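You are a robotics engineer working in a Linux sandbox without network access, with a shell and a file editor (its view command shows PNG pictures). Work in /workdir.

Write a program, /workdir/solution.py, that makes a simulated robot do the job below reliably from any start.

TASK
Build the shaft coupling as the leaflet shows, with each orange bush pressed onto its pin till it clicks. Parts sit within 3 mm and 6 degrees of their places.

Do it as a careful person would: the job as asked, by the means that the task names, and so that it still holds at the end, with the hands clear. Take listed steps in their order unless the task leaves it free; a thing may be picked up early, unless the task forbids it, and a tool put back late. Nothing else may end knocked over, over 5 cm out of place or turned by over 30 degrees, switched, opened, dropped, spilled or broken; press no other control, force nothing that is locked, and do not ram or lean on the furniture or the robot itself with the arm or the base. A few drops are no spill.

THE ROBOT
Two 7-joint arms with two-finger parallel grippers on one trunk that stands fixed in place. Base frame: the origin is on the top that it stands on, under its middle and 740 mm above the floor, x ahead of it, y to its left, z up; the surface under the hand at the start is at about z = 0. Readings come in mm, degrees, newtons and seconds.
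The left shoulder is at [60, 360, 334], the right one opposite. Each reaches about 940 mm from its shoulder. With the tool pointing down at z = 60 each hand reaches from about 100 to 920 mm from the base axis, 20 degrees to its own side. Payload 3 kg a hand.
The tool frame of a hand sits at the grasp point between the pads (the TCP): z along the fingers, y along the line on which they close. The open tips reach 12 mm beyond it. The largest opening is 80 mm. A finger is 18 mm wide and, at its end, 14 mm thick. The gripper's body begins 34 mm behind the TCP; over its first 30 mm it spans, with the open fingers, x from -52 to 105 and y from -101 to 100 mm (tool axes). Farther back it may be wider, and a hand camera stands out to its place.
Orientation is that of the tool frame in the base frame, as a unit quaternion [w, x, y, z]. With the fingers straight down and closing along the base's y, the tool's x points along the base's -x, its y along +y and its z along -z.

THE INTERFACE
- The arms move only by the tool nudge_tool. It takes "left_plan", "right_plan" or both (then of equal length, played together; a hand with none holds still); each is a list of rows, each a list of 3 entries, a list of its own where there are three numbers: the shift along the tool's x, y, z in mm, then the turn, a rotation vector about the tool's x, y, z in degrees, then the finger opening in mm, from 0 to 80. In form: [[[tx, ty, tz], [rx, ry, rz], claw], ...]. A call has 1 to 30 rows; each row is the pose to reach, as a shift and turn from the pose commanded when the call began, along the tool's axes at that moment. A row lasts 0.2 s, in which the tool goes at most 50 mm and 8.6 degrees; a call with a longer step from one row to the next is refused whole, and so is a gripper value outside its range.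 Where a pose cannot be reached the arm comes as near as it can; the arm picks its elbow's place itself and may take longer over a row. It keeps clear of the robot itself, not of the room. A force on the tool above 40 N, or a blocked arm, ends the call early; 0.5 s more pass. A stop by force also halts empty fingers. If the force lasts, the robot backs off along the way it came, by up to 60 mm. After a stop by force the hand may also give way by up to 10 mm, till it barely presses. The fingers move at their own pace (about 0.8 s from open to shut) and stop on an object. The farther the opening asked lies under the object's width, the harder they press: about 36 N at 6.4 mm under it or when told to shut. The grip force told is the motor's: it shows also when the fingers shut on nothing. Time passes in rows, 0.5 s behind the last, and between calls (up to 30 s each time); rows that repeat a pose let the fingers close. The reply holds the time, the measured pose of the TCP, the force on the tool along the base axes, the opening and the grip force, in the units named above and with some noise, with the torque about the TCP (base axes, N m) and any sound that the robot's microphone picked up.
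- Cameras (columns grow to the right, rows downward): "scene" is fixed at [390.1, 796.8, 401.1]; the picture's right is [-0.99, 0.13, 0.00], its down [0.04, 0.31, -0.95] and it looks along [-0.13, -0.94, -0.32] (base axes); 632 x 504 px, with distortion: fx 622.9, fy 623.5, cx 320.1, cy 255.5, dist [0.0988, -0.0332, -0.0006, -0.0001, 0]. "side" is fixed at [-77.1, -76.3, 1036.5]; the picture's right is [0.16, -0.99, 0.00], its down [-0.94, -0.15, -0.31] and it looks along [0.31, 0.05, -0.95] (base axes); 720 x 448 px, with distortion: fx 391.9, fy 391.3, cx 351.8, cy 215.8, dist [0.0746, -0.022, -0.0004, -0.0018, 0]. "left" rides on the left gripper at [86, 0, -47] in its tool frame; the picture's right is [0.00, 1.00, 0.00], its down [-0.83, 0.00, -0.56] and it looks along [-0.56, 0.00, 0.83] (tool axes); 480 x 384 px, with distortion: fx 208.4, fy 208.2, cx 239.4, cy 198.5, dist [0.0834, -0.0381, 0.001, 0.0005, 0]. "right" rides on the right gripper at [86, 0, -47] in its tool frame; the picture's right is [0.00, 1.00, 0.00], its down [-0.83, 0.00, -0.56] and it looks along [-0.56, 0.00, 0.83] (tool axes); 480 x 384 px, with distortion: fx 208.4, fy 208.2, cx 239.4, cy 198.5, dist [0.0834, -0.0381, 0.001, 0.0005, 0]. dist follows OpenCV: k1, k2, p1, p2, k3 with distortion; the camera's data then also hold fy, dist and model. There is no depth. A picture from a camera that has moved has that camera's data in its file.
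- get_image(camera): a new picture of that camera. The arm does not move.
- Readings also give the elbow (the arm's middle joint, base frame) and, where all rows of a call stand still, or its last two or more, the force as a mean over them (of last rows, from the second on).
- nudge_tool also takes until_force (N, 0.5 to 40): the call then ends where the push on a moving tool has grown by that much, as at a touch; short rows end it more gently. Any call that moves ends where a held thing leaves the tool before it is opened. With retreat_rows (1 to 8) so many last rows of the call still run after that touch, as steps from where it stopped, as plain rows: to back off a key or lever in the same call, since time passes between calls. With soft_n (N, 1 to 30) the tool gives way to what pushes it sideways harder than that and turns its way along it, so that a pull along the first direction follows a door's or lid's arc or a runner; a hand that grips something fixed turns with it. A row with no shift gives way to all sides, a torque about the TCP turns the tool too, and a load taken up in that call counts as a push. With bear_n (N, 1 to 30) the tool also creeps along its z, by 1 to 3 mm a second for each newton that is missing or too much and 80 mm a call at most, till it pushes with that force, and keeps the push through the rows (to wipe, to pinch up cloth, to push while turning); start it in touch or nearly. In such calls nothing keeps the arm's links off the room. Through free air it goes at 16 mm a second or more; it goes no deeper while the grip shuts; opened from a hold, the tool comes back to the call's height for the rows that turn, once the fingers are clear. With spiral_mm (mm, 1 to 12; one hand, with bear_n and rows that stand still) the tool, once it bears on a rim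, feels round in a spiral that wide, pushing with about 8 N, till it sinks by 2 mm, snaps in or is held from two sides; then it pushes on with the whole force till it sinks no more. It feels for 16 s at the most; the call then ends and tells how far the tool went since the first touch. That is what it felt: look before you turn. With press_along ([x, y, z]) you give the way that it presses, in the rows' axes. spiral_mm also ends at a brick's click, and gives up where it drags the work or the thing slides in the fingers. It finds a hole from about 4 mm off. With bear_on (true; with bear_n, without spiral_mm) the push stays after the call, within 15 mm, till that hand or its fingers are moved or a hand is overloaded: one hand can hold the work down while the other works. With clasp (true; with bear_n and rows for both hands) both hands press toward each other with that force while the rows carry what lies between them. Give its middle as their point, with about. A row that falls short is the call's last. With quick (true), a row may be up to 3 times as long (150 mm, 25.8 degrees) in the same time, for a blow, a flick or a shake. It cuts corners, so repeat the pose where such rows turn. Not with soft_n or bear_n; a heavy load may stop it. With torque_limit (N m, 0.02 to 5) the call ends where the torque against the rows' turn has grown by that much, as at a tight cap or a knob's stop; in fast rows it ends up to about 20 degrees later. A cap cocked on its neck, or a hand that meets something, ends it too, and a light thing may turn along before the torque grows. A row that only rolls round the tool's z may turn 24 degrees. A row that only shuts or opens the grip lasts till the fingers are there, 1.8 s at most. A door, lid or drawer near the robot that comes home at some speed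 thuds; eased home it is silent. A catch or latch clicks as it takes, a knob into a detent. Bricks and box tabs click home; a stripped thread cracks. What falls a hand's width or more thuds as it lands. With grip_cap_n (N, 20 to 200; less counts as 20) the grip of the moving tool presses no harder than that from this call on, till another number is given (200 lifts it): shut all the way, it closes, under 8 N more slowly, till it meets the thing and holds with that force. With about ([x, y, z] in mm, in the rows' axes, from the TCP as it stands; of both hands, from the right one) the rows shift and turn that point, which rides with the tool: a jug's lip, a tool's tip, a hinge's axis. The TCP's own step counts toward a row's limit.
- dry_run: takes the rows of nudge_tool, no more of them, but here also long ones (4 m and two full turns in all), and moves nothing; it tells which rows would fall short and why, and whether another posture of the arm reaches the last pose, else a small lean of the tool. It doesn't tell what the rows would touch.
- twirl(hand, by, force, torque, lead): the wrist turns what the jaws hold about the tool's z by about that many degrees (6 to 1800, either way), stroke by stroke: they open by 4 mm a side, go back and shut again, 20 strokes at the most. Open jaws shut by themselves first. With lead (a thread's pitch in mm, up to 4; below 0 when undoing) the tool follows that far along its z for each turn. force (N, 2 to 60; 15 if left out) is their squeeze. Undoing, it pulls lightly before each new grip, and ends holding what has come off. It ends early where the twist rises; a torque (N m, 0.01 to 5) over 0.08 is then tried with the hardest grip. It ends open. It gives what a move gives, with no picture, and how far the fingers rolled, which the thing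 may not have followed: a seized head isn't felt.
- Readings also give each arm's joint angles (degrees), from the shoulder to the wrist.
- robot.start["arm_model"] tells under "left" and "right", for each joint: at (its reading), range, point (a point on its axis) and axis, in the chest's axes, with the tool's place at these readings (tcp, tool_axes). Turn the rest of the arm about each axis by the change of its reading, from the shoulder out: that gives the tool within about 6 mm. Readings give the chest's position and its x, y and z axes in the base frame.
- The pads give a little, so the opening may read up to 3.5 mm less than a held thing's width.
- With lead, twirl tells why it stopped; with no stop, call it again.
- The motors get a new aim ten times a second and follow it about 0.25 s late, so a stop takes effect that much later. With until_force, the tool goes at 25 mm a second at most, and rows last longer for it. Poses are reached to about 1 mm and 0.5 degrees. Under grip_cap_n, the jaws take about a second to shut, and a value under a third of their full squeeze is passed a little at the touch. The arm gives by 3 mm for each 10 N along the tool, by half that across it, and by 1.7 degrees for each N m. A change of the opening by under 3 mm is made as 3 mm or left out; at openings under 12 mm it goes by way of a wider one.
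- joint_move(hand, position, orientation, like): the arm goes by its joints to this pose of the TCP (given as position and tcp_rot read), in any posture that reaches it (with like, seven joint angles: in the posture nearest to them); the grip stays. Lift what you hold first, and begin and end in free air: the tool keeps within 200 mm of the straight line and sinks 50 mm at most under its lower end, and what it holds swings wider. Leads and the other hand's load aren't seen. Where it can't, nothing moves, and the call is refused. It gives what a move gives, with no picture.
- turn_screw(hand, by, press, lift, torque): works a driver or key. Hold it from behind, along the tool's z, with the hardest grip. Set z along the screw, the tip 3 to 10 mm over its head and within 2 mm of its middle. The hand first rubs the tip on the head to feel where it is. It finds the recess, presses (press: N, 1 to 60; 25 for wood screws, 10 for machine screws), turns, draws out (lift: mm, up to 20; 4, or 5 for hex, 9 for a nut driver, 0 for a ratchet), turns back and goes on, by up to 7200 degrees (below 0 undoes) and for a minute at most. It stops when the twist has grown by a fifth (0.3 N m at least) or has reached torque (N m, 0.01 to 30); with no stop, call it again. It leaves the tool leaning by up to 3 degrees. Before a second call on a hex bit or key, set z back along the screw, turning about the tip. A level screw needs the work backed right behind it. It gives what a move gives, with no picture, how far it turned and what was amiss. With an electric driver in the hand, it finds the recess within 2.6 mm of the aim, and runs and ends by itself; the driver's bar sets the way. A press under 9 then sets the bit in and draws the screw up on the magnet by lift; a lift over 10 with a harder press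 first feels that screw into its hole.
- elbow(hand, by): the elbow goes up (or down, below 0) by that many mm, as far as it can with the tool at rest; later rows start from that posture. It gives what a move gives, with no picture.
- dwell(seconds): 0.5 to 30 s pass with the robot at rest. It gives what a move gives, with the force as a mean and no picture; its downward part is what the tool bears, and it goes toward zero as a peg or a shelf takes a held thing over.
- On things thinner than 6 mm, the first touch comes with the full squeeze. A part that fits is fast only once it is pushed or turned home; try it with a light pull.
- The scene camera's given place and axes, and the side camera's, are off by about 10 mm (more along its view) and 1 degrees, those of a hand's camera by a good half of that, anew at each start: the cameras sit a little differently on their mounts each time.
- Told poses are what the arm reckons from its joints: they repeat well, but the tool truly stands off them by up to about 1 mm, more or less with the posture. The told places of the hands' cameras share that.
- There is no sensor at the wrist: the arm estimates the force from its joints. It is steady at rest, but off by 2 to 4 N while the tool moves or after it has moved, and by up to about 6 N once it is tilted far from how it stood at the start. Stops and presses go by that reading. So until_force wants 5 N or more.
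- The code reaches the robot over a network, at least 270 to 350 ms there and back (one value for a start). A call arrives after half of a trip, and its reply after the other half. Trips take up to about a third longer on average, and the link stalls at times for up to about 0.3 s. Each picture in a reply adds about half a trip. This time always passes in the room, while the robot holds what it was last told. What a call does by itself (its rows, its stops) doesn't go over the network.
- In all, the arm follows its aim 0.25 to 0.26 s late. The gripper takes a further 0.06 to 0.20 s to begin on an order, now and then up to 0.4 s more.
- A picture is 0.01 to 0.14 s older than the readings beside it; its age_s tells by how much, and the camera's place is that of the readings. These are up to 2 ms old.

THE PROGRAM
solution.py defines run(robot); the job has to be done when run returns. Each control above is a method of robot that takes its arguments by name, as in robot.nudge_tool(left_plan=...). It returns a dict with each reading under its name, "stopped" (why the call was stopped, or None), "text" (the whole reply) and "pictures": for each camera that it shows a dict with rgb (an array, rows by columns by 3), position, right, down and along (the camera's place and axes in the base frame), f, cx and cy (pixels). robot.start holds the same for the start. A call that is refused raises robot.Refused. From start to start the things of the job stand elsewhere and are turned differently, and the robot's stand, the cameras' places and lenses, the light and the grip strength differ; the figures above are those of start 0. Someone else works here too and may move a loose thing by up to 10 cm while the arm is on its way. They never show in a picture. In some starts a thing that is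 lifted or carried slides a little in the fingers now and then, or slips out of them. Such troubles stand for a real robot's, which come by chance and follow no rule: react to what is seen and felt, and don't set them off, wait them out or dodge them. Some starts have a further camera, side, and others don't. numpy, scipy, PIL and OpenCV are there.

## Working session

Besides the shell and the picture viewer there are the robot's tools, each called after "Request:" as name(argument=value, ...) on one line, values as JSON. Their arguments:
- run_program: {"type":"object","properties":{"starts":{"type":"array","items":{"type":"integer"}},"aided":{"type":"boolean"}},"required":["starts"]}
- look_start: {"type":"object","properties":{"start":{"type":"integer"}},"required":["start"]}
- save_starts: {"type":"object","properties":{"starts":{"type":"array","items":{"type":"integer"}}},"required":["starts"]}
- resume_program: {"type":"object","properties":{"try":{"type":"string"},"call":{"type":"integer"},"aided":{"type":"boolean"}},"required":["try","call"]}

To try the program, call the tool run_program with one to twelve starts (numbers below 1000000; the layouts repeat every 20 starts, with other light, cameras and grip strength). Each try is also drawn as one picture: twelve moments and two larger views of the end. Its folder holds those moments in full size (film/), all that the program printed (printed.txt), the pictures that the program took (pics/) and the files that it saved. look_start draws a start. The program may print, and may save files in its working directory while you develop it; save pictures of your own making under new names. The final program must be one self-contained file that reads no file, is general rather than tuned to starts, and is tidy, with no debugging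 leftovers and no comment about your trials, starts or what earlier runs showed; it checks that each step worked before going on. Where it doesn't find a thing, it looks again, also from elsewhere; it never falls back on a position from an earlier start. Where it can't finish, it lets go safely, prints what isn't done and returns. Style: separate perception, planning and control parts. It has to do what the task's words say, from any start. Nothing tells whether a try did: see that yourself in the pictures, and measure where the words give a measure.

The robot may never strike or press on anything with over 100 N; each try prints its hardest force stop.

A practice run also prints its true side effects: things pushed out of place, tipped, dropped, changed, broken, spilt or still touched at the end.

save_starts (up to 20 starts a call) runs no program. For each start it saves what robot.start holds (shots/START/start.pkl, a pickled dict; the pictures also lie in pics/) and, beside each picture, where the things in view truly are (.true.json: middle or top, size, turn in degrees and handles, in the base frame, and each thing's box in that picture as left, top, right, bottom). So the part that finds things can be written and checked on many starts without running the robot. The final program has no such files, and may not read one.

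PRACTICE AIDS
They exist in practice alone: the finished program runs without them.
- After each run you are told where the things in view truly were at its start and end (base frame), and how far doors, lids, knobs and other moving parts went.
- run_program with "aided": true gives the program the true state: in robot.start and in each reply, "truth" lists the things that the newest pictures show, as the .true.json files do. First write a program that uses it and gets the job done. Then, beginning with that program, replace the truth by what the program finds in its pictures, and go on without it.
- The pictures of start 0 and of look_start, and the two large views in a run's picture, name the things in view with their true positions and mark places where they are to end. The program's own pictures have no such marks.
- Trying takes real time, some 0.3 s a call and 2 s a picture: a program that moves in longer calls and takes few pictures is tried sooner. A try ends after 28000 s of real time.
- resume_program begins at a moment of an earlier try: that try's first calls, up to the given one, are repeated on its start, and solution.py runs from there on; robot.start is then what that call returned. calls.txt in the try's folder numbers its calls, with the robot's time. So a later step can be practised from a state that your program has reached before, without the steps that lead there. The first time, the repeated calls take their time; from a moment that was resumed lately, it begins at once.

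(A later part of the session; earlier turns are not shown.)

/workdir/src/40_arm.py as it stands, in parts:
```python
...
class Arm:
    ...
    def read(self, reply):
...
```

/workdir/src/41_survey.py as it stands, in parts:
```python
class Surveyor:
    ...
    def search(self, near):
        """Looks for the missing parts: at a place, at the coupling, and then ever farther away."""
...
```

View /workdir/v/a.png

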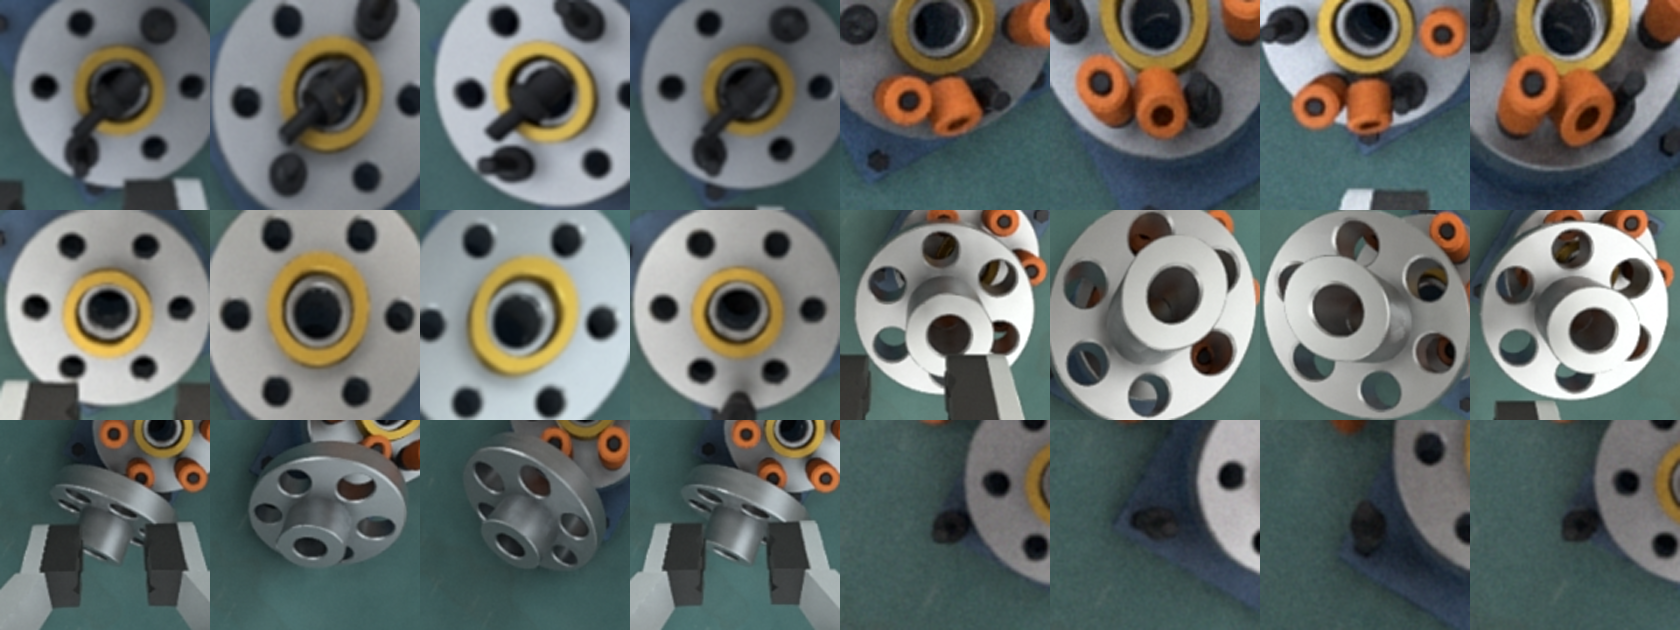

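```bash
cd /workdir && cat > t38.py <<'EOF'
import re,glob,sys,numpy as np
np.set_printoptions(precision=0,suppress=True,linewidth=200)
for d in sorted(sum((glob.glob('runs/%s*'%a) for a in sys.argv[1:]),[])):
    try: L=open(d+'/log.txt').read().split('\n')
    except: continue
    for n,l in enumerate(L):
        m=re.match(r"\d+ (go|jm) (\w) (\S+) t(\d+) \[(.*?)\] err \[(.*?)\]",l)
        if m:
            p=np.array(m[5].split(),float)+np.array(m[6].split(),float)
            if m[3].startswith('grip'): t0,dist,last,p0=int(m[4]),0,p,p
            elif 't0' in globals(): dist+=np.linalg.norm(p-last); last=p
            if 'left the tool' in l: print(d[5:],g[8:22],m[1],m[3],'dt',int(m[4])-t0,'dist %.0f'%dist,'at',p,'to goal %.0f'%np.linalg.norm(np.array(m[6].split(),float)))
        if l.startswith('   GRIP'): g=l[:8]+l.split()[2]+' '+re.search(r'(pin|bush|ring|bar|upper)',l)[1]+' '*9
EOF
python t38.py 012 013 014 015 016 018 019 020; grep -n "DROP\|SCENE\|PERCH\|REACH\|GRIP\|SETB" runs/020_start86/log.txt | tail -32 | sed 's/SCENE up([^)]*) /SCENE /' | cut -c1-170
```

```text
012_start21 held bar       go rise<take dt 1 dist 61 at [362. 167. 151.] to goal 65
013_start24 held pin       go rise<take dt 2 dist 64 at [401. -20. 101.] to goal 54
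013_start24 held pin       jm seat dt 6 dist 130 at [422. 307. 160.] to goal 333
013_start24 held bush      go put_down dt 7 dist 138 at [381. 161. 118.] to goal 93
013_start24 held bush      go put_down dt 8 dist 161 at [381. 161.  96.] to goal 72
013_start38 held pin       go rise<take dt 2 dist 61 at [247. 100.  99.] to goal 56
019_start60 FIT pin        go rise<take dt 1 dist 50 at [373.  46.  87.] to goal 68
019_start62 FIT pin        go rise<take dt 3 dist 118 at [122. -63. 155.] to goal 1
019_start62 SHIFT pin      go rise<take dt 1 dist 52 at [ 180. -206.   68.] to goal 61
019_start65 FIT pin        go rise<take dt 2 dist 118 at [472. 197. 155.] to goal 0
019_start77 FIT bush       jm seat dt 5 dist 138 at [306.  75. 136.] to goal 40
019_start78 FIT pin        go rise<take dt 1 dist 50 at [249. 101.  87.] to goal 68
019_start78 SHIFT pin      go rise<take dt 2 dist 63 at [272. 121.  77.] to goal 52
019_start78 FIT upper      go rise<take dt 2 dist 99 at [ 318. -390.  138.] to goal 16
020_start81 STAND pin      go put_down dt 12 dist 871 at [ 436. -101.  140.] to goal 92
020_start81 STAND pin      go rise<take dt 1 dist 50 at [446. 161.  61.] to goal 87
020_start83 STAND pin      go rise<take dt 1 dist 45 at [320. 188.  62.] to goal 70
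020_start83 FIT pin        jm seat<seat dt 6 dist 263 at [236. -60. 158.] to goal 35
020_start86 SHIFT pin      go put_down dt 27 dist 399 at [419. 256. 101.] to goal 74
020_start86 STAND pin      go rise<take dt 2 dist 95 at [400. 257. 112.] to goal 19
020_start86 STAND bush     go rise<take dt 2 dist 56 at [189. -15.  73.] to goal 59
020_start86 STAND bush     jm put_down dt 7 dist 218 at [151.  46. 219.] to goal 1
020_start94 SHIFT pin      go rise<take dt 2 dist 116 at [188.  71. 133.] to goal 1
020_start94 STAND pin      jm put_down dt 7 dist 145 at [206.  75. 150.] to goal 212
020_start94 SHIFT pin      go put_down dt 26 dist 611 at [308. 304.  96.] to goal 71
020_start94 SHIFT pin      go put_down dt 29 dist 377 at [308. 303.  62.] to goal 37
891:   SCENE ba(476,132,46) bu_(332,108,56) bu_(176,290,9) bu(181,-78,9) built 11 missing []
896:   REACH ('bush', 'left', array([181.5, -78.1,  16.5]), 'yaw -30 tilt 0 cost 0.6', 33, False, 'FIT')
905:   GRIP True FIT held [ 0.7 -0.2 16.3] [ -0.1   0.1 -57.3] bush [181.3 -76.3   9.1] off [-0.7  0.7  0.1] tilt 0/180
908:   REACH ('bush', 'left', array([300.4, 126.1,  73.2]), 'yaw 60 tilt 0 cost 8.4', 25, False, 'FIT')
928:   REACH ('bush', 'right', array([185.8, 293.5,  17.5]), 'yaw 17 tilt 38 cost 5.7', 33, True, 'STAND')
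934:!!! SETBACK the hand did not get where it was sent
943:   SCENE ba(476,132,46) bu_(175,291,9) built 12 missing ['bush']
950:   SCENE ba(476,132,46) bu_(175,291,9) built 12 missing ['bush']
957:   SCENE ba(476,132,46) bu_(175,291,9) built 12 missing ['bush']
958:   PERCHED bush [332.5 110.3  57.9] off [ 0.5 -0.7  1.9] tilt 97/35 [ 84.9 199.5]
963:   REACH ('bush', 'right', array([175.3, 291.1,  17.4]), 'yaw 135 tilt 30 cost 11.0', 39, True, 'SHIFT')
972:   GRIP True SHIFT held [ 7.1 -8.   5.2] [-22.   51.3  13. ] bush [176.1 291.6   9.4] off [ 0.1 -0.4 -0.6] tilt 90/90
975:   REACH ('bush', 'right', array([180.2, 207.6,  17.6]), 'yaw 120 tilt 30 cost 8.5', 32, False, 'FIT')
994:   SCENE ba(476,132,46) bu_(332,110,57) bu_(178,211,9) built 12 missing []
997:   REACH ('bush', 'right', array([179.5, 202.3,  17.2]), 'yaw 96 tilt 26 cost 0.7', 33, False, 'STAND')
1000:!!! SETBACK the bench has changed near a bush
1009:   SCENE ba(476,132,46) bu_(332,110,57) bu_(178,211,9) built 12 missing []
1014:   REACH ('bush', 'left', array([179.7, 200.8,  17.3]), 'yaw -84 tilt 46 cost 3.1', 33, False, 'STAND')
1022:   GRIP True STAND held [ 7.   0.4 18.3] [-39.3  -0.4 -41.7] bush [179.9 211.8   9.7] off [ 0.9  0.8 -0.3] tilt 89/90
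1026:   REACH ('bush', 'left', array([182.5, -20.4,  21.7]), 'yaw 120 tilt 29 cost 1.9', 28, False, 'FIT')
1038:   SCENE ba(476,132,46) bu_(332,110,57) bu_(180,-18,9) built 12 missing []
1043:   REACH ('bush', 'right', array([188.8, -14.2,  17.3]), 'yaw -152 tilt 26 cost 1.4', 33, False, 'STAND')
1052:   GRIP True STAND held [-13.   -0.   15.4] [ 51.   -0.1 -26.2] bush [181.8 -18.8   9.7] off [-0.2  0.2 -0.3] tilt 89/90
1054:!!! SETBACK a bush slipped out of the hand
1063:   SCENE ba(476,132,46) bu_(332,110,57) bu_(178,0,9) built 12 missing []
1065:   REACH ('bush', 'right', array([186.1,   2.8,  16.9]), 'yaw -153 tilt 20 cost 1.6', 33, False, 'STAND')
1074:   GRIP True STAND held [-12.9   0.2  13. ] [ 53.9   0.3 -19.5] bush [178.9   0.    9.5] off [-0.1  0.  -0.5] tilt 90/90
1077:!!! SETBACK a bush slipped out of the hand
1085:   SCENE ba(476,132,46) bu_(332,110,57) bu(-15,138,8) built 12 missing []
1091:   REACH ('bush', 'left', array([-15.6, 138.1,  19.4]), 'yaw 165 tilt 38 cost 5.8', 33, True, 'FIT')
1099:   GRIP True FIT held [-11.8  -0.   15.1] [ 35.2   0.5 -45.2] bush [-15.9 138.    9.1] off [ 0.1 -1.   0.1] tilt 0/0
1104:   REACH ('bush', 'left', array([330.4,  74.8,  76.1]), 'yaw 15 tilt 38 cost 8.0', 25, False, 'FIT')
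```

```bash
cd /workdir; ls; wc -l src/*; cat mk.sh; cat src/00_head* src/10_geometry* src/11_solids* src/12_parts* src/13_bench*
```

```text
bak
dev.py
devtail.py
ed.py
lib0.py
mk.sh
mont.py
mounts_new.pkl
pics
runs
shots
sm.py
solution.py
src
start0
t1.py
t10.py
t11.py
t12.py
t13.py
t14.py
t15.py
t16.py
t17.py
t18.py
t19.py
t2.py
t20.py
t21.py
t22.py
t23.py
t24.py
t25.py
t26.py
t27.py
t28.py
t29.py
t3.py
t30.py
t31.py
t32.py
t33.py
t34.py
t35.py
t36.py
t37.py
t38.py
t4.py
t5.py
t6.py
t7.py
t8.py
t9.py
t_cal.py
t_crop.py
t_kin.py
t_show.py
truth.py
v
x1.py
x2.py
x3.py
x4.py
x5.py
x6.py
x7.py
x_collect.py
x_ranked.py
    21 src/00_head.py
    64 src/10_geometry.py
    94 src/11_solids.py
   148 src/12_parts.py
    24 src/13_bench.py
   142 src/20_view.py
   200 src/21_fit.py
   257 src/22_find.py
   168 src/23_scene.py
    64 src/30_kin.py
    35 src/32_body.py
   132 src/33_motion.py
   299 src/34_grasp.py
   191 src/40_arm.py
    93 src/41_survey.py
   142 src/42_handle.py
   134 src/43_job.py
  2208 total
#!/bin/bash
# mk.sh [final|drop]
cd /workdir; python - <<'PY'
import glob
open('solution.py','w').write('\n\n\n'.join(open(f).read().strip('\n') for f in sorted(glob.glob('src/*.py')))+'\n')
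PY
if [ "$1" != final ]; then cat devtail.py >> solution.py
  if [ "$1" = drop ]; then echo "LIMIT, DROP = 3000, {'pin': 3, 'bush': 3, 'ring': 1, 'bar': 1, 'upper half': 1}" >> solution.py; else echo "LIMIT, DROP = 2600, {}" >> solution.py; fi
fi
python -c "import ast;ast.parse(open('solution.py').read())" && wc -l solution.py
"""Builds the pin-and-bush shaft coupling of the leaflet.

Order of work: brass ring over the spigot, six drive pins, six bushes pressed
till they click, upper half over the bushes, line-up bar through both halves.

The file has four parts: geometry, perception, planning and control.
Lengths are in mm, forces in N, and angles in radians unless a name says "deg".
"""
from collections import Counter
from copy import copy
from dataclasses import dataclass, replace
from enum import Enum
from itertools import chain, islice
from operator import itemgetter

import cv2
import numpy as np
from scipy import ndimage
from scipy.sparse.csgraph import dijkstra
from scipy.spatial.transform import Rotation

# =============================================================================
# Geometry
# =============================================================================

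HANDS = ("left", "right")
SIDE, OTHER = {"left": 1, "right": -1}, {"left": "right", "right": "left"}
UP = np.array([0.0, 0.0, 1.0])
DOWN_POSE = np.diag([-1.0, 1.0, -1.0])


def unit(v):
    v = np.asarray(v, float)
    return v / np.maximum(np.linalg.norm(v, axis=-1, keepdims=True), 1e-12)


def wrap(angle, period=2 * np.pi):
    return (angle + period / 2) % period - period / 2


def axis_turn(angle, axis):
    """Rotation matrices about x (0), y (1) or z (2), for any array of angles."""
    angle = np.asarray(angle, float)
    i, j = (axis + 1) % 3, (axis + 2) % 3
    out = np.zeros(angle.shape + (3, 3))
    out[..., axis, axis] = 1
    out[..., i, i] = out[..., j, j] = np.cos(angle)
    out[..., j, i] = np.sin(angle)
    out[..., i, j] = -out[..., j, i]
    return out


def rotvec_matrix(vector):
    return Rotation.from_rotvec(vector).as_matrix()


def matrix_rotvec(matrix):
    return Rotation.from_matrix(matrix).as_rotvec()


def tool_pose(yaw=0.0, pitch=0.0):
    """Fingers down, turned about the vertical; pitch above 0 lowers the camera's side."""
    return axis_turn(yaw, 2) @ axis_turn(-np.asarray(pitch, float), 1) @ DOWN_POSE


def yaw_of(rot):
    return np.arctan2(-rot[0, 1], rot[1, 1])


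def frame_along(axis):
    """A rotation whose z is the given axis: the shortest turn from the vertical."""
    cross = np.cross(UP, axis)
    sine = np.linalg.norm(cross)
    if sine < 1e-9:
        return np.eye(3) if axis[2] > 0 else np.diag([1.0, -1.0, -1.0])
    return rotvec_matrix(cross / sine * np.arctan2(sine, axis[2]))


def heading(angle):
    angle = np.asarray(angle, float)
    return np.stack([np.cos(angle), np.sin(angle), np.zeros_like(angle)], -1)


def yaw_about_z(rot):
    return np.arctan2(rot[1, 0], rot[0, 0])

class Convex:
    """The space behind a set of planes (point, outward normal)."""

    def __init__(self, planes, centre=(0, 0, 0), reach=np.inf):
        self.normals = unit([normal for _, normal in planes])
        self.offsets = np.einsum("ij,ij->i", self.normals, np.array([p for p, _ in planes], float))
        self.centre, self.reach = np.asarray(centre, float), reach

    def distance(self, points):
        return (points @ self.normals.T - self.offsets).max(-1)

    def crossing(self, eye, rays, margin=0.0):
        """Where each line eye + t * ray enters and leaves the solid, as values of t."""
        slope = rays @ self.normals.T
        t = (self.offsets + margin - self.normals @ eye) / np.where(np.abs(slope) < 1e-9, 1e-9, slope)
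        return np.where(slope <= -1e-9, t, -np.inf).max(-1), np.where(slope > -1e-9, t, np.inf).min(-1)


class Box(Convex):
    """An upright box."""

    def __init__(self, centre, size, z_range, yaw=0.0):
        centre = np.array([centre[0], centre[1], np.mean(z_range)])
        self.half = np.array([size[0], size[1], z_range[1] - z_range[0]]) / 2
        self.rot, self.top = axis_turn(yaw, 2), z_range[1]
        planes = [(centre + s * half * axis, s * axis) for half, axis in zip(self.half, self.rot.T) for s in (-1, 1)]
        super().__init__(planes, centre, np.linalg.norm(self.half))

    def distance(self, points):
        out = np.abs((points - self.centre) @ self.rot) - self.half
        return np.linalg.norm(np.maximum(out, 0), axis=-1) + np.minimum(out.max(-1), 0)


class Cylinder:
    """A flat-ended cylinder between two points."""

    def __init__(self, a, b, radius):
        a, b = np.asarray(a, float), np.asarray(b, float)
        self.centre, self.axis = (a + b) / 2, unit(b - a)
        self.half, self.radius = np.linalg.norm(b - a) / 2, radius
        self.reach, self.top = np.hypot(self.half, radius), max(a[2], b[2])

    def distance(self, points):
        offset = points - self.centre
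        along = offset @ self.axis
        side = np.sqrt(np.maximum((offset ** 2).sum(-1) - along ** 2, 0)) - self.radius
        end = np.abs(along) - self.half
        return np.hypot(np.maximum(side, 0), np.maximum(end, 0)) + np.minimum(np.maximum(side, end), 0)

    def crossing(self, eye, rays, margin=0.0):
        offset = eye - self.centre
        height, climb = offset @ self.axis, rays @ self.axis
        a = np.maximum((rays ** 2).sum(-1) - climb ** 2, 1e-9)
        b = rays @ offset - climb * height
        square = b * b - a * (offset @ offset - height ** 2 - (self.radius + margin) ** 2)
        root = np.sqrt(np.maximum(square, 0))
        climb = np.where(np.abs(climb) < 1e-9, 1e-9, climb)
        middle, span = -height / climb, (self.half + margin) / np.abs(climb)
        enter = np.where(square > 0, np.maximum((-b - root) / a, middle - span), np.inf)
        return enter, np.minimum((root - b) / a, middle + span)


def sphere_chain(a, b, radius, count):
    return [[*p, radius] for p in np.linspace(a, b, count)]


def clearance(solids, points, radii=0.0, horizon=80.0):
    """Least gap between the solids and each set of spheres (..., n, 3), up to the horizon."""
    flat = points.reshape(-1, 3)
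    slack = horizon + np.max(radii)
    low, high = flat.min(0) - slack, flat.max(0) + slack
    gap = np.full(points.shape[:-2], horizon)
    for solid in solids:
        if np.all(solid.centre + solid.reach > low) and np.all(solid.centre - solid.reach < high):
            gap = np.minimum(gap, (solid.distance(points) - radii).min(-1))
    return gap


def shadowed(solids, eye, points, margin=0.0, depth=1.0):
    """Which points (n, 3) have one of the solids between them and the eye."""
    hidden = np.zeros(len(points), bool)
    if len(points) == 0 or len(solids) == 0:
        return hidden
    rays = points - eye
    middle = unit(rays.mean(0))
    spread = np.arccos(np.clip(unit(rays) @ middle, -1, 1)).max()
    towards = np.array([solid.centre for solid in solids]) - eye
    size = (np.array([solid.reach for solid in solids]) + 2 * abs(margin)) / np.linalg.norm(towards, axis=1)
    apart = np.arccos(np.clip(unit(towards) @ middle, -1, 1))
    for index in np.flatnonzero((size >= 1) | (apart < spread + np.arcsin(np.minimum(size, 1)))):
        enter, leave = solids[index].crossing(eye, rays, margin)
        hidden |= (enter < leave) & (enter < depth) & (leave > 0)
    return hidden

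@dataclass(frozen=True)
class Shape:
    """A turned part: its sections (radius, from, to) along its axis, from its foot up."""

    material: str
    sections: tuple
    bevel: float = 1.0
    bore: float = 0.0
    holes: float = 0.0

    @property
    def height(self):
        return self.sections[-1][2]

    @property
    def radius(self):
        return max(radius for radius, _, _ in self.sections)

    @property
    def rise(self):
        """By how much its axis climbs when it lies on its side."""
        return max(np.arctan2(radius - self.sections[0][0], start) for radius, start, _ in self.sections)

    @property
    def safe_lean(self):
        """A lean from which it surely settles on its foot."""
        return 0.6 * np.arctan2(self.sections[0][0], self.height / 2)


SHAPES = {
    "lower half": Shape("steel", ((49.7, 0.0, 50.0),), bevel=1.4, holes=6.1),
    "ring": Shape("brass", ((21.0, 0.0, 8.0),), bevel=0.4, bore=15.0),
    "pin": Shape("dark", ((6.0, 0.0, 15.0), (8.5, 15.0, 22.0), (4.0, 22.0, 40.0)), bevel=1.2),
    "bush": Shape("orange", ((9.5, 0.0, 18.0),), bevel=1.4, bore=4.3),
    "upper half": Shape("steel", ((49.5, 0.0, 18.0), (20.5, 18.0, 44.0)), bore=9.8, holes=10.1),
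    "bar": Shape("dark", ((9.5, 0.0, 75.0), (15.0, 75.0, 93.0))),
}
HOLE_CIRCLE, HOLE_PITCH = 35.0, np.pi / 3
STEPS = {"ring": 1, "pin": 6, "bush": 6, "upper half": 1, "bar": 1}
# Height of each part's foot when it is home, how far above that it first meets its seat,
# and within how much of home a light push has to end for the part to be in.
SEATS = {"ring": (50.0, 3.0, 1.6), "pin": (35.0, 15.0, 6.0), "bush": (57.0, 18.0, 7.0),
         "upper half": (58.0, 17.0, 3.5), "bar": (27.0, 75.0, 9.0)}
# A ring that lies farther than this from the middle has not gone over the spigot.
RING_PLAY = 1.6
LEAFLET_SIZE = (420.0, 195.0, 268.0)
PLATE_SIZE = (130.0, 110.0)
TAB_HEIGHT, PLATE_HEIGHT, BOLT_HEIGHT, BOLT_INSET, BLOCK_SLACK = 7.0, 8.0, 16.0, 11.0, 2.0


@dataclass(eq=False)
class Part:
    """A part with the place of its foot; the z of its frame is its axis."""

    kind: str
    place: np.ndarray
    rot: np.ndarray

    @property
    def shape(self):
        return SHAPES[self.kind]

    @property
    def axis(self):
        return self.rot[:, 2]

    @property
    def middle(self):
        return self.along(self.shape.height / 2)

    @property
    def upright(self):
        return self.axis[2] > np.cos(np.radians(20))

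    @property
    def on_mat(self):
        """Whether it stands squarely on the mat."""
        return self.axis[2] > np.cos(np.radians(2)) and abs(self.place[2]) < 2

    @property
    def heights(self):
        """The heights of its lowest and its highest point."""
        lean = np.hypot(*self.axis[:2])
        rims = [self.along(end)[2] + side * radius * lean for radius, *ends in self.shape.sections for end in ends for side in (-1, 1)]
        return min(rims), max(rims)

    def along(self, height):
        return self.place + height * self.axis

    def to_base(self, points):
        return self.place + points @ self.rot.T

    def holes(self):
        """The middles of a coupling half's six holes, on the top of its flange."""
        return self.to_base(HOLE_CIRCLE * heading(np.arange(6) * HOLE_PITCH) + self.shape.sections[0][2] * UP)

    def pits(self):
        """Discs over a coupling half's holes and bore, which look as dark as a pin."""
        bore = self.along(self.shape.height)
        return [Cylinder(hole - UP, hole, self.shape.holes) for hole in self.holes()] + [Cylinder(bore - UP, bore + 8 * (self.kind == "lower half") * UP, 10)]

    def spheres(self):
        """Spheres (x, y, z, radius) that wrap the part."""
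        spheres = []
        for radius, low, high in self.shape.sections:
            if radius < 16:
                spheres += sphere_chain(self.along(low + radius / 2), self.along(high), radius + 1, int((high - low) / radius) + 2)
            else:
                size = max((high - low) / 2, 7)
                ring = (radius - size + 2) * heading(np.arange(12) * np.pi / 6) + (low + high) / 2 * UP
                spheres += [[*point, size + 1] for point in self.to_base(ring)]
        return np.array(spheres)

    def solids(self):
        if self.kind == "ring":
            corners = self.to_base(18.3 * heading(np.linspace(0, 2 * np.pi, 11)) + 4 * UP)
            return [Cylinder(1.1 * a - 0.1 * b, 1.1 * b - 0.1 * a, 4.2) for a, b in zip(corners, corners[1:])]
        return [Cylinder(self.along(a), self.along(b), radius) for radius, a, b in self.shape.sections]

    def moved(self, shift=np.zeros(3), turn=np.eye(3), pivot=None):
        pivot = self.middle if pivot is None else pivot
        return Part(self.kind, pivot + shift + turn @ (self.place - pivot), turn @ self.rot)

    def in_frame_of(self, place, rot):
        """The part in the frame of a tool at that pose."""
        return Part(self.kind, (self.place - place) @ rot, rot.T @ self.rot)

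    def seen_from(self, place, rot):
        """The reverse: a part given in the tool frame, in the base frame."""
        return Part(self.kind, place + rot @ self.place, rot @ self.rot)


def standing(kind, place, yaw=0.0):
    return Part(kind, np.array(place, float), axis_turn(yaw, 2))


def lying(kind, place, bearing):
    """A part at rest on its side, its middle above a place and its axis along a bearing."""
    shape = SHAPES[kind]
    foot, rise = shape.sections[0][0], shape.rise
    axis = np.cos(rise) * heading(bearing) + np.sin(rise) * UP
    back = shape.height / 2 * np.cos(rise) * heading(bearing)
    return Part(kind, np.asarray(place, float) - back + foot * np.cos(rise) * UP, frame_along(axis))


def solids_of(parts):
    return [solid for part in parts for solid in part.solids()]

# The parts of the robot that do not move: the two arm bases and the camera mast.
MAST = [Cylinder([0, 0, 0], [0, 0, 72], 51), Cylinder([0, 0, 0], [0, 0, 92], 36), Box([-26, 0], [200, 52], (88, 108)),
        Cylinder([0, 0, 100], [-150, 0, 900], 21), Box([-150, 0], [260, 300], (820, 1100))]


def arm_base(shoulder):
    x, y, z = shoulder
    return [Cylinder([x, y, 0], [x, y, z], 58), Cylinder([x, y, 0], [x, y, 60], 65), Cylinder([x, y, 0], [x, y, 30], 72),
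            Box([x - 75, y], [160, 194], (0, 20)), Box([x - 65, y], [130, 150], (0, 100)), Box([x - 55, y], [110, 124], (0, 140))]


def keep_out(shoulder):
    """The zone round an arm's base that the robot does not let a hand enter."""
    x, y, _ = shoulder
    return [Cylinder([x, y, 42], [x, y, 140], 104.5), Cylinder([x, y, 0], [x, y, 42], 80)]


TABLE = Convex([([0, 0, 0], UP)])
WALL = Convex([([740, 0, 0], [-1, 0, 0])])
# No loose part stands higher than this; a travelling hand keeps above it.
PARTS_HEIGHT = 96.0
# Holds the leaflet wherever it stands, until it has been seen.
LEAFLET_ZONE = Convex([([400, 0, 0], [-1, 0, 0.6]), ([0, 0, 268], UP)])
```

```bash
cd /workdir; cat src/30_kin* src/32_body* src/33_motion* 
```

```text
# =============================================================================
# Planning
# =============================================================================

class Kinematics:
    """Forward and closed-form inverse kinematics of one arm."""

    ELBOW = np.array([82.5, 0.0, 316.0])
    FOREARM = np.array([-82.5, 0.0, 384.0])
    TOOL = np.array([-88.0, 0.0, 207.0])

    def __init__(self, start, hand):
        model = start["arm_model"][hand]
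        self.shoulder = np.array(model["point"][0]) + np.array(start["chest position"]).round()
        mirror = np.sign(model["axis"][0][2])
        self.signs = np.array([mirror, 1, mirror, 1, mirror, 1, mirror])
        self.low, self.high = np.sort(np.radians(model["range"]) * self.signs[:, None], 1).T

    def from_reading(self, degrees):
        return np.radians(degrees) * self.signs

    def to_reading(self, q):
        return [float(a) for a in np.degrees(q * self.signs)]

    def frames(self, q):
        """(rotations, origins) of links 1 to 6 and of the tool, for postures (n, 7)."""
        rot, place, out = np.eye(3), np.tile(self.shoulder, (len(q), 1)), []
        for joint in range(7):
            step = {3: self.ELBOW, 4: self.FOREARM, 6: self.TOOL}.get(joint)
            if step is not None:
                place = place + rot @ step
            rot = rot @ axis_turn(q[:, joint], 1 if joint % 2 else 2)
            out.append((rot, place))
        return out

    def margin(self, q):
        """How far the joint nearest to its end is from it."""
        return np.minimum(q - self.low, self.high - q).min(-1)

    def solve(self, place, rot, q7):
        """The four postures (n, 4, 7) for each pose and last joint angle; NaN where none."""
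        rot6 = rot @ axis_turn(-q7, 2)
        reach = place - rot6 @ self.TOOL - self.shoulder
        upper, fore = np.linalg.norm(self.ELBOW), np.linalg.norm(self.FOREARM)
        kink = np.arctan2(self.ELBOW[0], self.ELBOW[2]) - np.arctan2(self.FOREARM[0], self.FOREARM[2])
        out = np.full((len(q7), 4, 7), np.nan)
        with np.errstate(invalid="ignore", divide="ignore"):
            q4 = kink + np.arccos(((reach ** 2).sum(-1) - upper ** 2 - fore ** 2) / (2 * upper * fore))
            in4 = axis_turn(-q4, 1) @ self.ELBOW + self.FOREARM
            in6 = np.einsum("nji,nj->ni", rot6, reach)
            first = np.arcsin(-in6[:, 1] / in4[:, 0])
            for k, q5 in enumerate((first, wrap(np.pi - first))):
                q6 = np.arctan2(in4[:, 0] * np.cos(q5), in4[:, 2]) - np.arctan2(in6[:, 0], in6[:, 2])
                q6 = wrap(q6 - np.pi / 2) + np.pi / 2
                rot3 = rot6 @ axis_turn(-q6, 1) @ axis_turn(-q5, 2) @ axis_turn(-q4, 1)
                for m, s in enumerate((1, -1)):
                    q1 = np.arctan2(s * rot3[:, 1, 2], s * rot3[:, 0, 2])
                    q2 = s * np.arccos(np.clip(rot3[:, 2, 2], -1, 1))
                    q3 = np.arctan2(s * rot3[:, 2, 1], -s * rot3[:, 2, 0])
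                    out[:, 2 * k + m] = np.stack([q1, q2, q3, q4, q5, q6, q7], -1)
        return out


# Spheres (x, y, z, radius) that wrap each link, in the frames of Kinematics.frames.
LINK_SPHERES = {
    1: sphere_chain([0, -72, 0], [0, 72, 0], 58, 3) + sphere_chain([0, 0, 75], [0, 0, 235], 58, 4),
    2: sphere_chain([82, -52, 316], [82, 52, 316], 57, 3) + [[40, 0, 275, 55]],
    3: sphere_chain([-82, 0, 60], [-82, 0, 170], 57, 3) + [[-40, 0, 30, 55]],
    4: sphere_chain([0, -78, 0], [0, 78, 0], 50, 3) + sphere_chain([0, -75, -65], [0, -55, -165], 35, 3)
    + sphere_chain([0, 75, -65], [0, 55, -165], 35, 3),
    5: sphere_chain([-88, 0, -30], [-88, 0, 20], 50, 2) + [[-45, 0, 0, 50]],
    6: [[0, 0, -140, 48]] + [[x, y, -122, 30] for x in (-42, 42) for y in (-42, 42)]
    + sphere_chain([0, -78, -84], [0, 78, -84], 33, 5) + sphere_chain([0, -84, -54], [0, 84, -54], 26, 6)
    + [[90, 0, -55, 22], [55, 0, -70, 12], [-40, 0, -70, 24]]
    + [[0, y, z, 15] for y in (-48, 0, 48) for z in (-22, 0)],
}


class ArmShape:
    """One arm as a set of spheres."""

    def __init__(self, kinematics):
        self.kinematics = kinematics
        self.local = {link: np.array(s, float) for link, s in LINK_SPHERES.items()}
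        self.radii = np.concatenate([s[:, 3] for s in self.local.values()])
        self.links = np.concatenate([[link] * len(s) for link, s in self.local.items()])

    def centres(self, frames):
        return np.concatenate([frames[link][1][:, None] + s[:, :3] @ frames[link][0].transpose(0, 2, 1)
                               for link, s in self.local.items()], 1)


def sphere_gap(a, radii_a, b, radii_b):
    """Least gap between two sets of spheres, for each posture."""
    squares = (a ** 2).sum(-1)[:, :, None] + (b ** 2).sum(-1)[:, None] - 2 * a @ b.transpose(0, 2, 1)
    return (np.sqrt(np.maximum(squares, 0)) - radii_a[:, None] - radii_b).min((1, 2))


class MotionPlanner:
    """Chooses postures and joint paths that keep clear of the robot and the room."""

    JOINT_MARGIN = np.radians(4)
    ROBOT_GAP, ROOM_GAP = 12.0, 14.0
    JOINT_WEIGHTS = np.array([1.0, 1.0, 0.8, 0.8, 0.6, 0.6, 0.25])
    # The left arm at rest: off to its side, with the shoulder's bulges turned away from the work.
    PARKED = np.radians([-30, -76, 57, 146, 55, 95, -47])

    def __init__(self, start):
        self.arms = {hand: Kinematics(start, hand) for hand in HANDS}
        self.shapes = {hand: ArmShape(self.arms[hand]) for hand in HANDS}
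        self.bases = [solid for arm in self.arms.values() for solid in arm_base(arm.shoulder)]
        self.zones = [solid for arm in self.arms.values() for solid in keep_out(arm.shoulder)]
        self.fixed = MAST + self.bases
        self.parked = {hand: self.PARKED * np.resize([SIDE[hand], 1], 7) for hand in HANDS}
        self.posture = {}
        self.random = np.random.default_rng(1)

    def tool(self, hand, q):
        rot, place = self.arms[hand].frames(q[None])[-1]
        return place[0], rot[0]

    def gaps(self, hand, q, room, load, partner, with_hand=True):
        """Gap to the robot and to the room for postures (n, 7); load: held spheres; partner: the other arm's posture."""
        shape, other = self.shapes[hand], OTHER[hand]
        frames = self.arms[hand].frames(q)
        centres, radii, links = shape.centres(frames), shape.radii, shape.links
        if load is not None:
            held = frames[6][1][:, None] + load[:, :3] @ frames[6][0].transpose(0, 2, 1)
            centres = np.concatenate([centres, held], 1)
            radii, links = np.r_[radii, load[:, 3]], np.r_[links, [6] * len(load)]
        outer, upper = links >= 4, links == 1
        far = (links >= 3) & (with_hand | (links < 6))
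        robot = np.minimum(clearance(MAST, centres[:, far | (links < 3)], radii[far | (links < 3)]),
                           clearance(self.bases, centres[:, far], radii[far]))
        robot = np.minimum(robot, clearance(self.zones, centres[:, far], radii[far]) + self.ROBOT_GAP)
        robot = np.minimum(robot, sphere_gap(centres[:, outer], radii[outer], centres[:, upper], radii[upper]))
        theirs = self.shapes[other].centres(self.arms[other].frames(partner[None]))
        robot = np.minimum(robot, sphere_gap(centres, radii, theirs, self.shapes[other].radii) - 10)
        moving = (links >= 2) & (with_hand | (links < 6))
        return robot, clearance(room, centres[:, moving], radii[moving])

    def postures(self, hand, places, rots):
        """All postures, sampled over the last joint, that hold the tool in the poses, each with its pose's index."""
        arm = self.arms[hand]
        q7 = np.arange(arm.low[6], arm.high[6], np.radians(1.5))
        index = np.arange(len(places)).repeat(len(q7))
        q = arm.solve(places[index], rots[index], np.tile(q7, len(places))).reshape(-1, 7)
        inside = arm.margin(q) > self.JOINT_MARGIN
        return q[inside], index.repeat(4)[inside]

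    def follow(self, hand, q, place, rot):
        """For each posture, the nearest one that holds the tool in its nearby pose (NaN if none)."""
        arm = self.arms[hand]
        shifts = np.radians([0, -3, 3, -8, 8, -16, 16])
        q7 = (q[:, 6:] + shifts).ravel()
        options = arm.solve(place.repeat(len(shifts), 0), rot.repeat(len(shifts), 0), q7).reshape(len(q), -1, 7)
        change = np.abs(options - q[:, None]).max(-1)
        change[~(arm.margin(options) > self.JOINT_MARGIN)] = np.inf
        best = change.argmin(1)
        out = options[np.arange(len(q)), best]
        out[change.min(1) > np.radians(35)] = np.nan
        return out

    def strain(self, hand, q):
        """How awkward postures are: near joint ends, twisted, or stretched out."""
        near_end = np.maximum(np.radians(20) - self.arms[hand].margin(q), 0)
        stretched = np.maximum(np.radians(50) - q[:, 3], 0)
        return 5 * near_end + 0.5 * np.abs(q[:, 2]) + 0.7 * np.abs(q[:, 4]) + 3 * stretched

    def travel(self, a, b):
        return np.linalg.norm((a - b) * self.JOINT_WEIGHTS, axis=-1)

    def is_free(self, hand, a, b, room, load, max_tilt):
        """Whether the straight joint move from a to b is clear and stays near its chord."""
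        share = np.linspace(0, 1, int(np.abs(a - b).max() / np.radians(2.5)) + 4)[:, None]
        q = a + share * (b - a)
        rot, place = self.arms[hand].frames(q)[-1]
        tilt = np.arccos(np.clip(-rot[:, 2, 2], -1, 1))
        if (np.linalg.norm(place - place[0] - share * (place[-1] - place[0]), axis=1).max() > 130
                or place[:, 2].min() < min(place[0, 2], place[-1, 2]) - 30
                or tilt.max() > max(tilt[0], tilt[-1]) + max_tilt):
            return False
        robot, free = self.gaps(hand, q, room, load, self.posture[OTHER[hand]])
        return (robot.min() >= min(self.ROBOT_GAP, robot[0] - 1, robot[-1] - 1)
                and free.min() >= min(self.ROOM_GAP, free[0] - 1, free[-1] - 1))

    def waypoints(self, hand, a, b, room, load):
        """Clear postures with the tool high up and near upright, spread between a and b."""
        arm, count = self.arms[hand], 1500
        q = a + self.random.uniform(-0.1, 1.1, (count, 1)) * (b - a) + self.random.normal(0, 0.3, (count, 7))
        rot, place = arm.frames(q)[-1]
        place[:, 2] = self.random.uniform(190, 380, count)
        upright = tool_pose(np.arctan2(-rot[:, 0, 1], rot[:, 1, 1]))
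        options = arm.solve(place, upright, q[:, 6])
        change = np.nan_to_num(self.travel(options, q[:, None]), nan=np.inf)
        q = options[np.arange(count), change.argmin(1)]
        q = q[arm.margin(q) > self.JOINT_MARGIN][:250]
        if len(q) == 0:
            return q
        robot, free = self.gaps(hand, q, room, load, self.posture[OTHER[hand]])
        return q[(robot > self.ROBOT_GAP + 8) & (free > self.ROOM_GAP + 8)]

    def path(self, hand, goal, room, load=None, max_tilt=np.radians(25)):
        """Postures to pass through on the way to the goal, or None: a lazy roadmap search."""
        start = self.posture[hand]
        if self.is_free(hand, start, goal, room, load, max_tilt):
            return [goal]
        nodes = np.vstack([start, goal, self.waypoints(hand, start, goal, room, load)])
        length = self.travel(nodes[:, None], nodes[None])
        cost = length + 0.3 * length ** 2 + 0.5
        cost[0, 1] = cost[1, 0] = np.inf
        checked = set()
        for _ in range(300):
            _, before = dijkstra(cost, indices=0, return_predecessors=True)
            if before[1] < 0:
                return None
            route = [1]
            while route[0] != 0:
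                route.insert(0, before[route[0]])
            for i, j in zip(route, route[1:]):
                if (i, j) not in checked:
                    if not self.is_free(hand, nodes[i], nodes[j], room, load, max_tilt):
                        cost[i, j] = cost[j, i] = np.inf
                        break
                    checked.add((i, j))
            else:
                return list(nodes[route[1:]])
        return None
```

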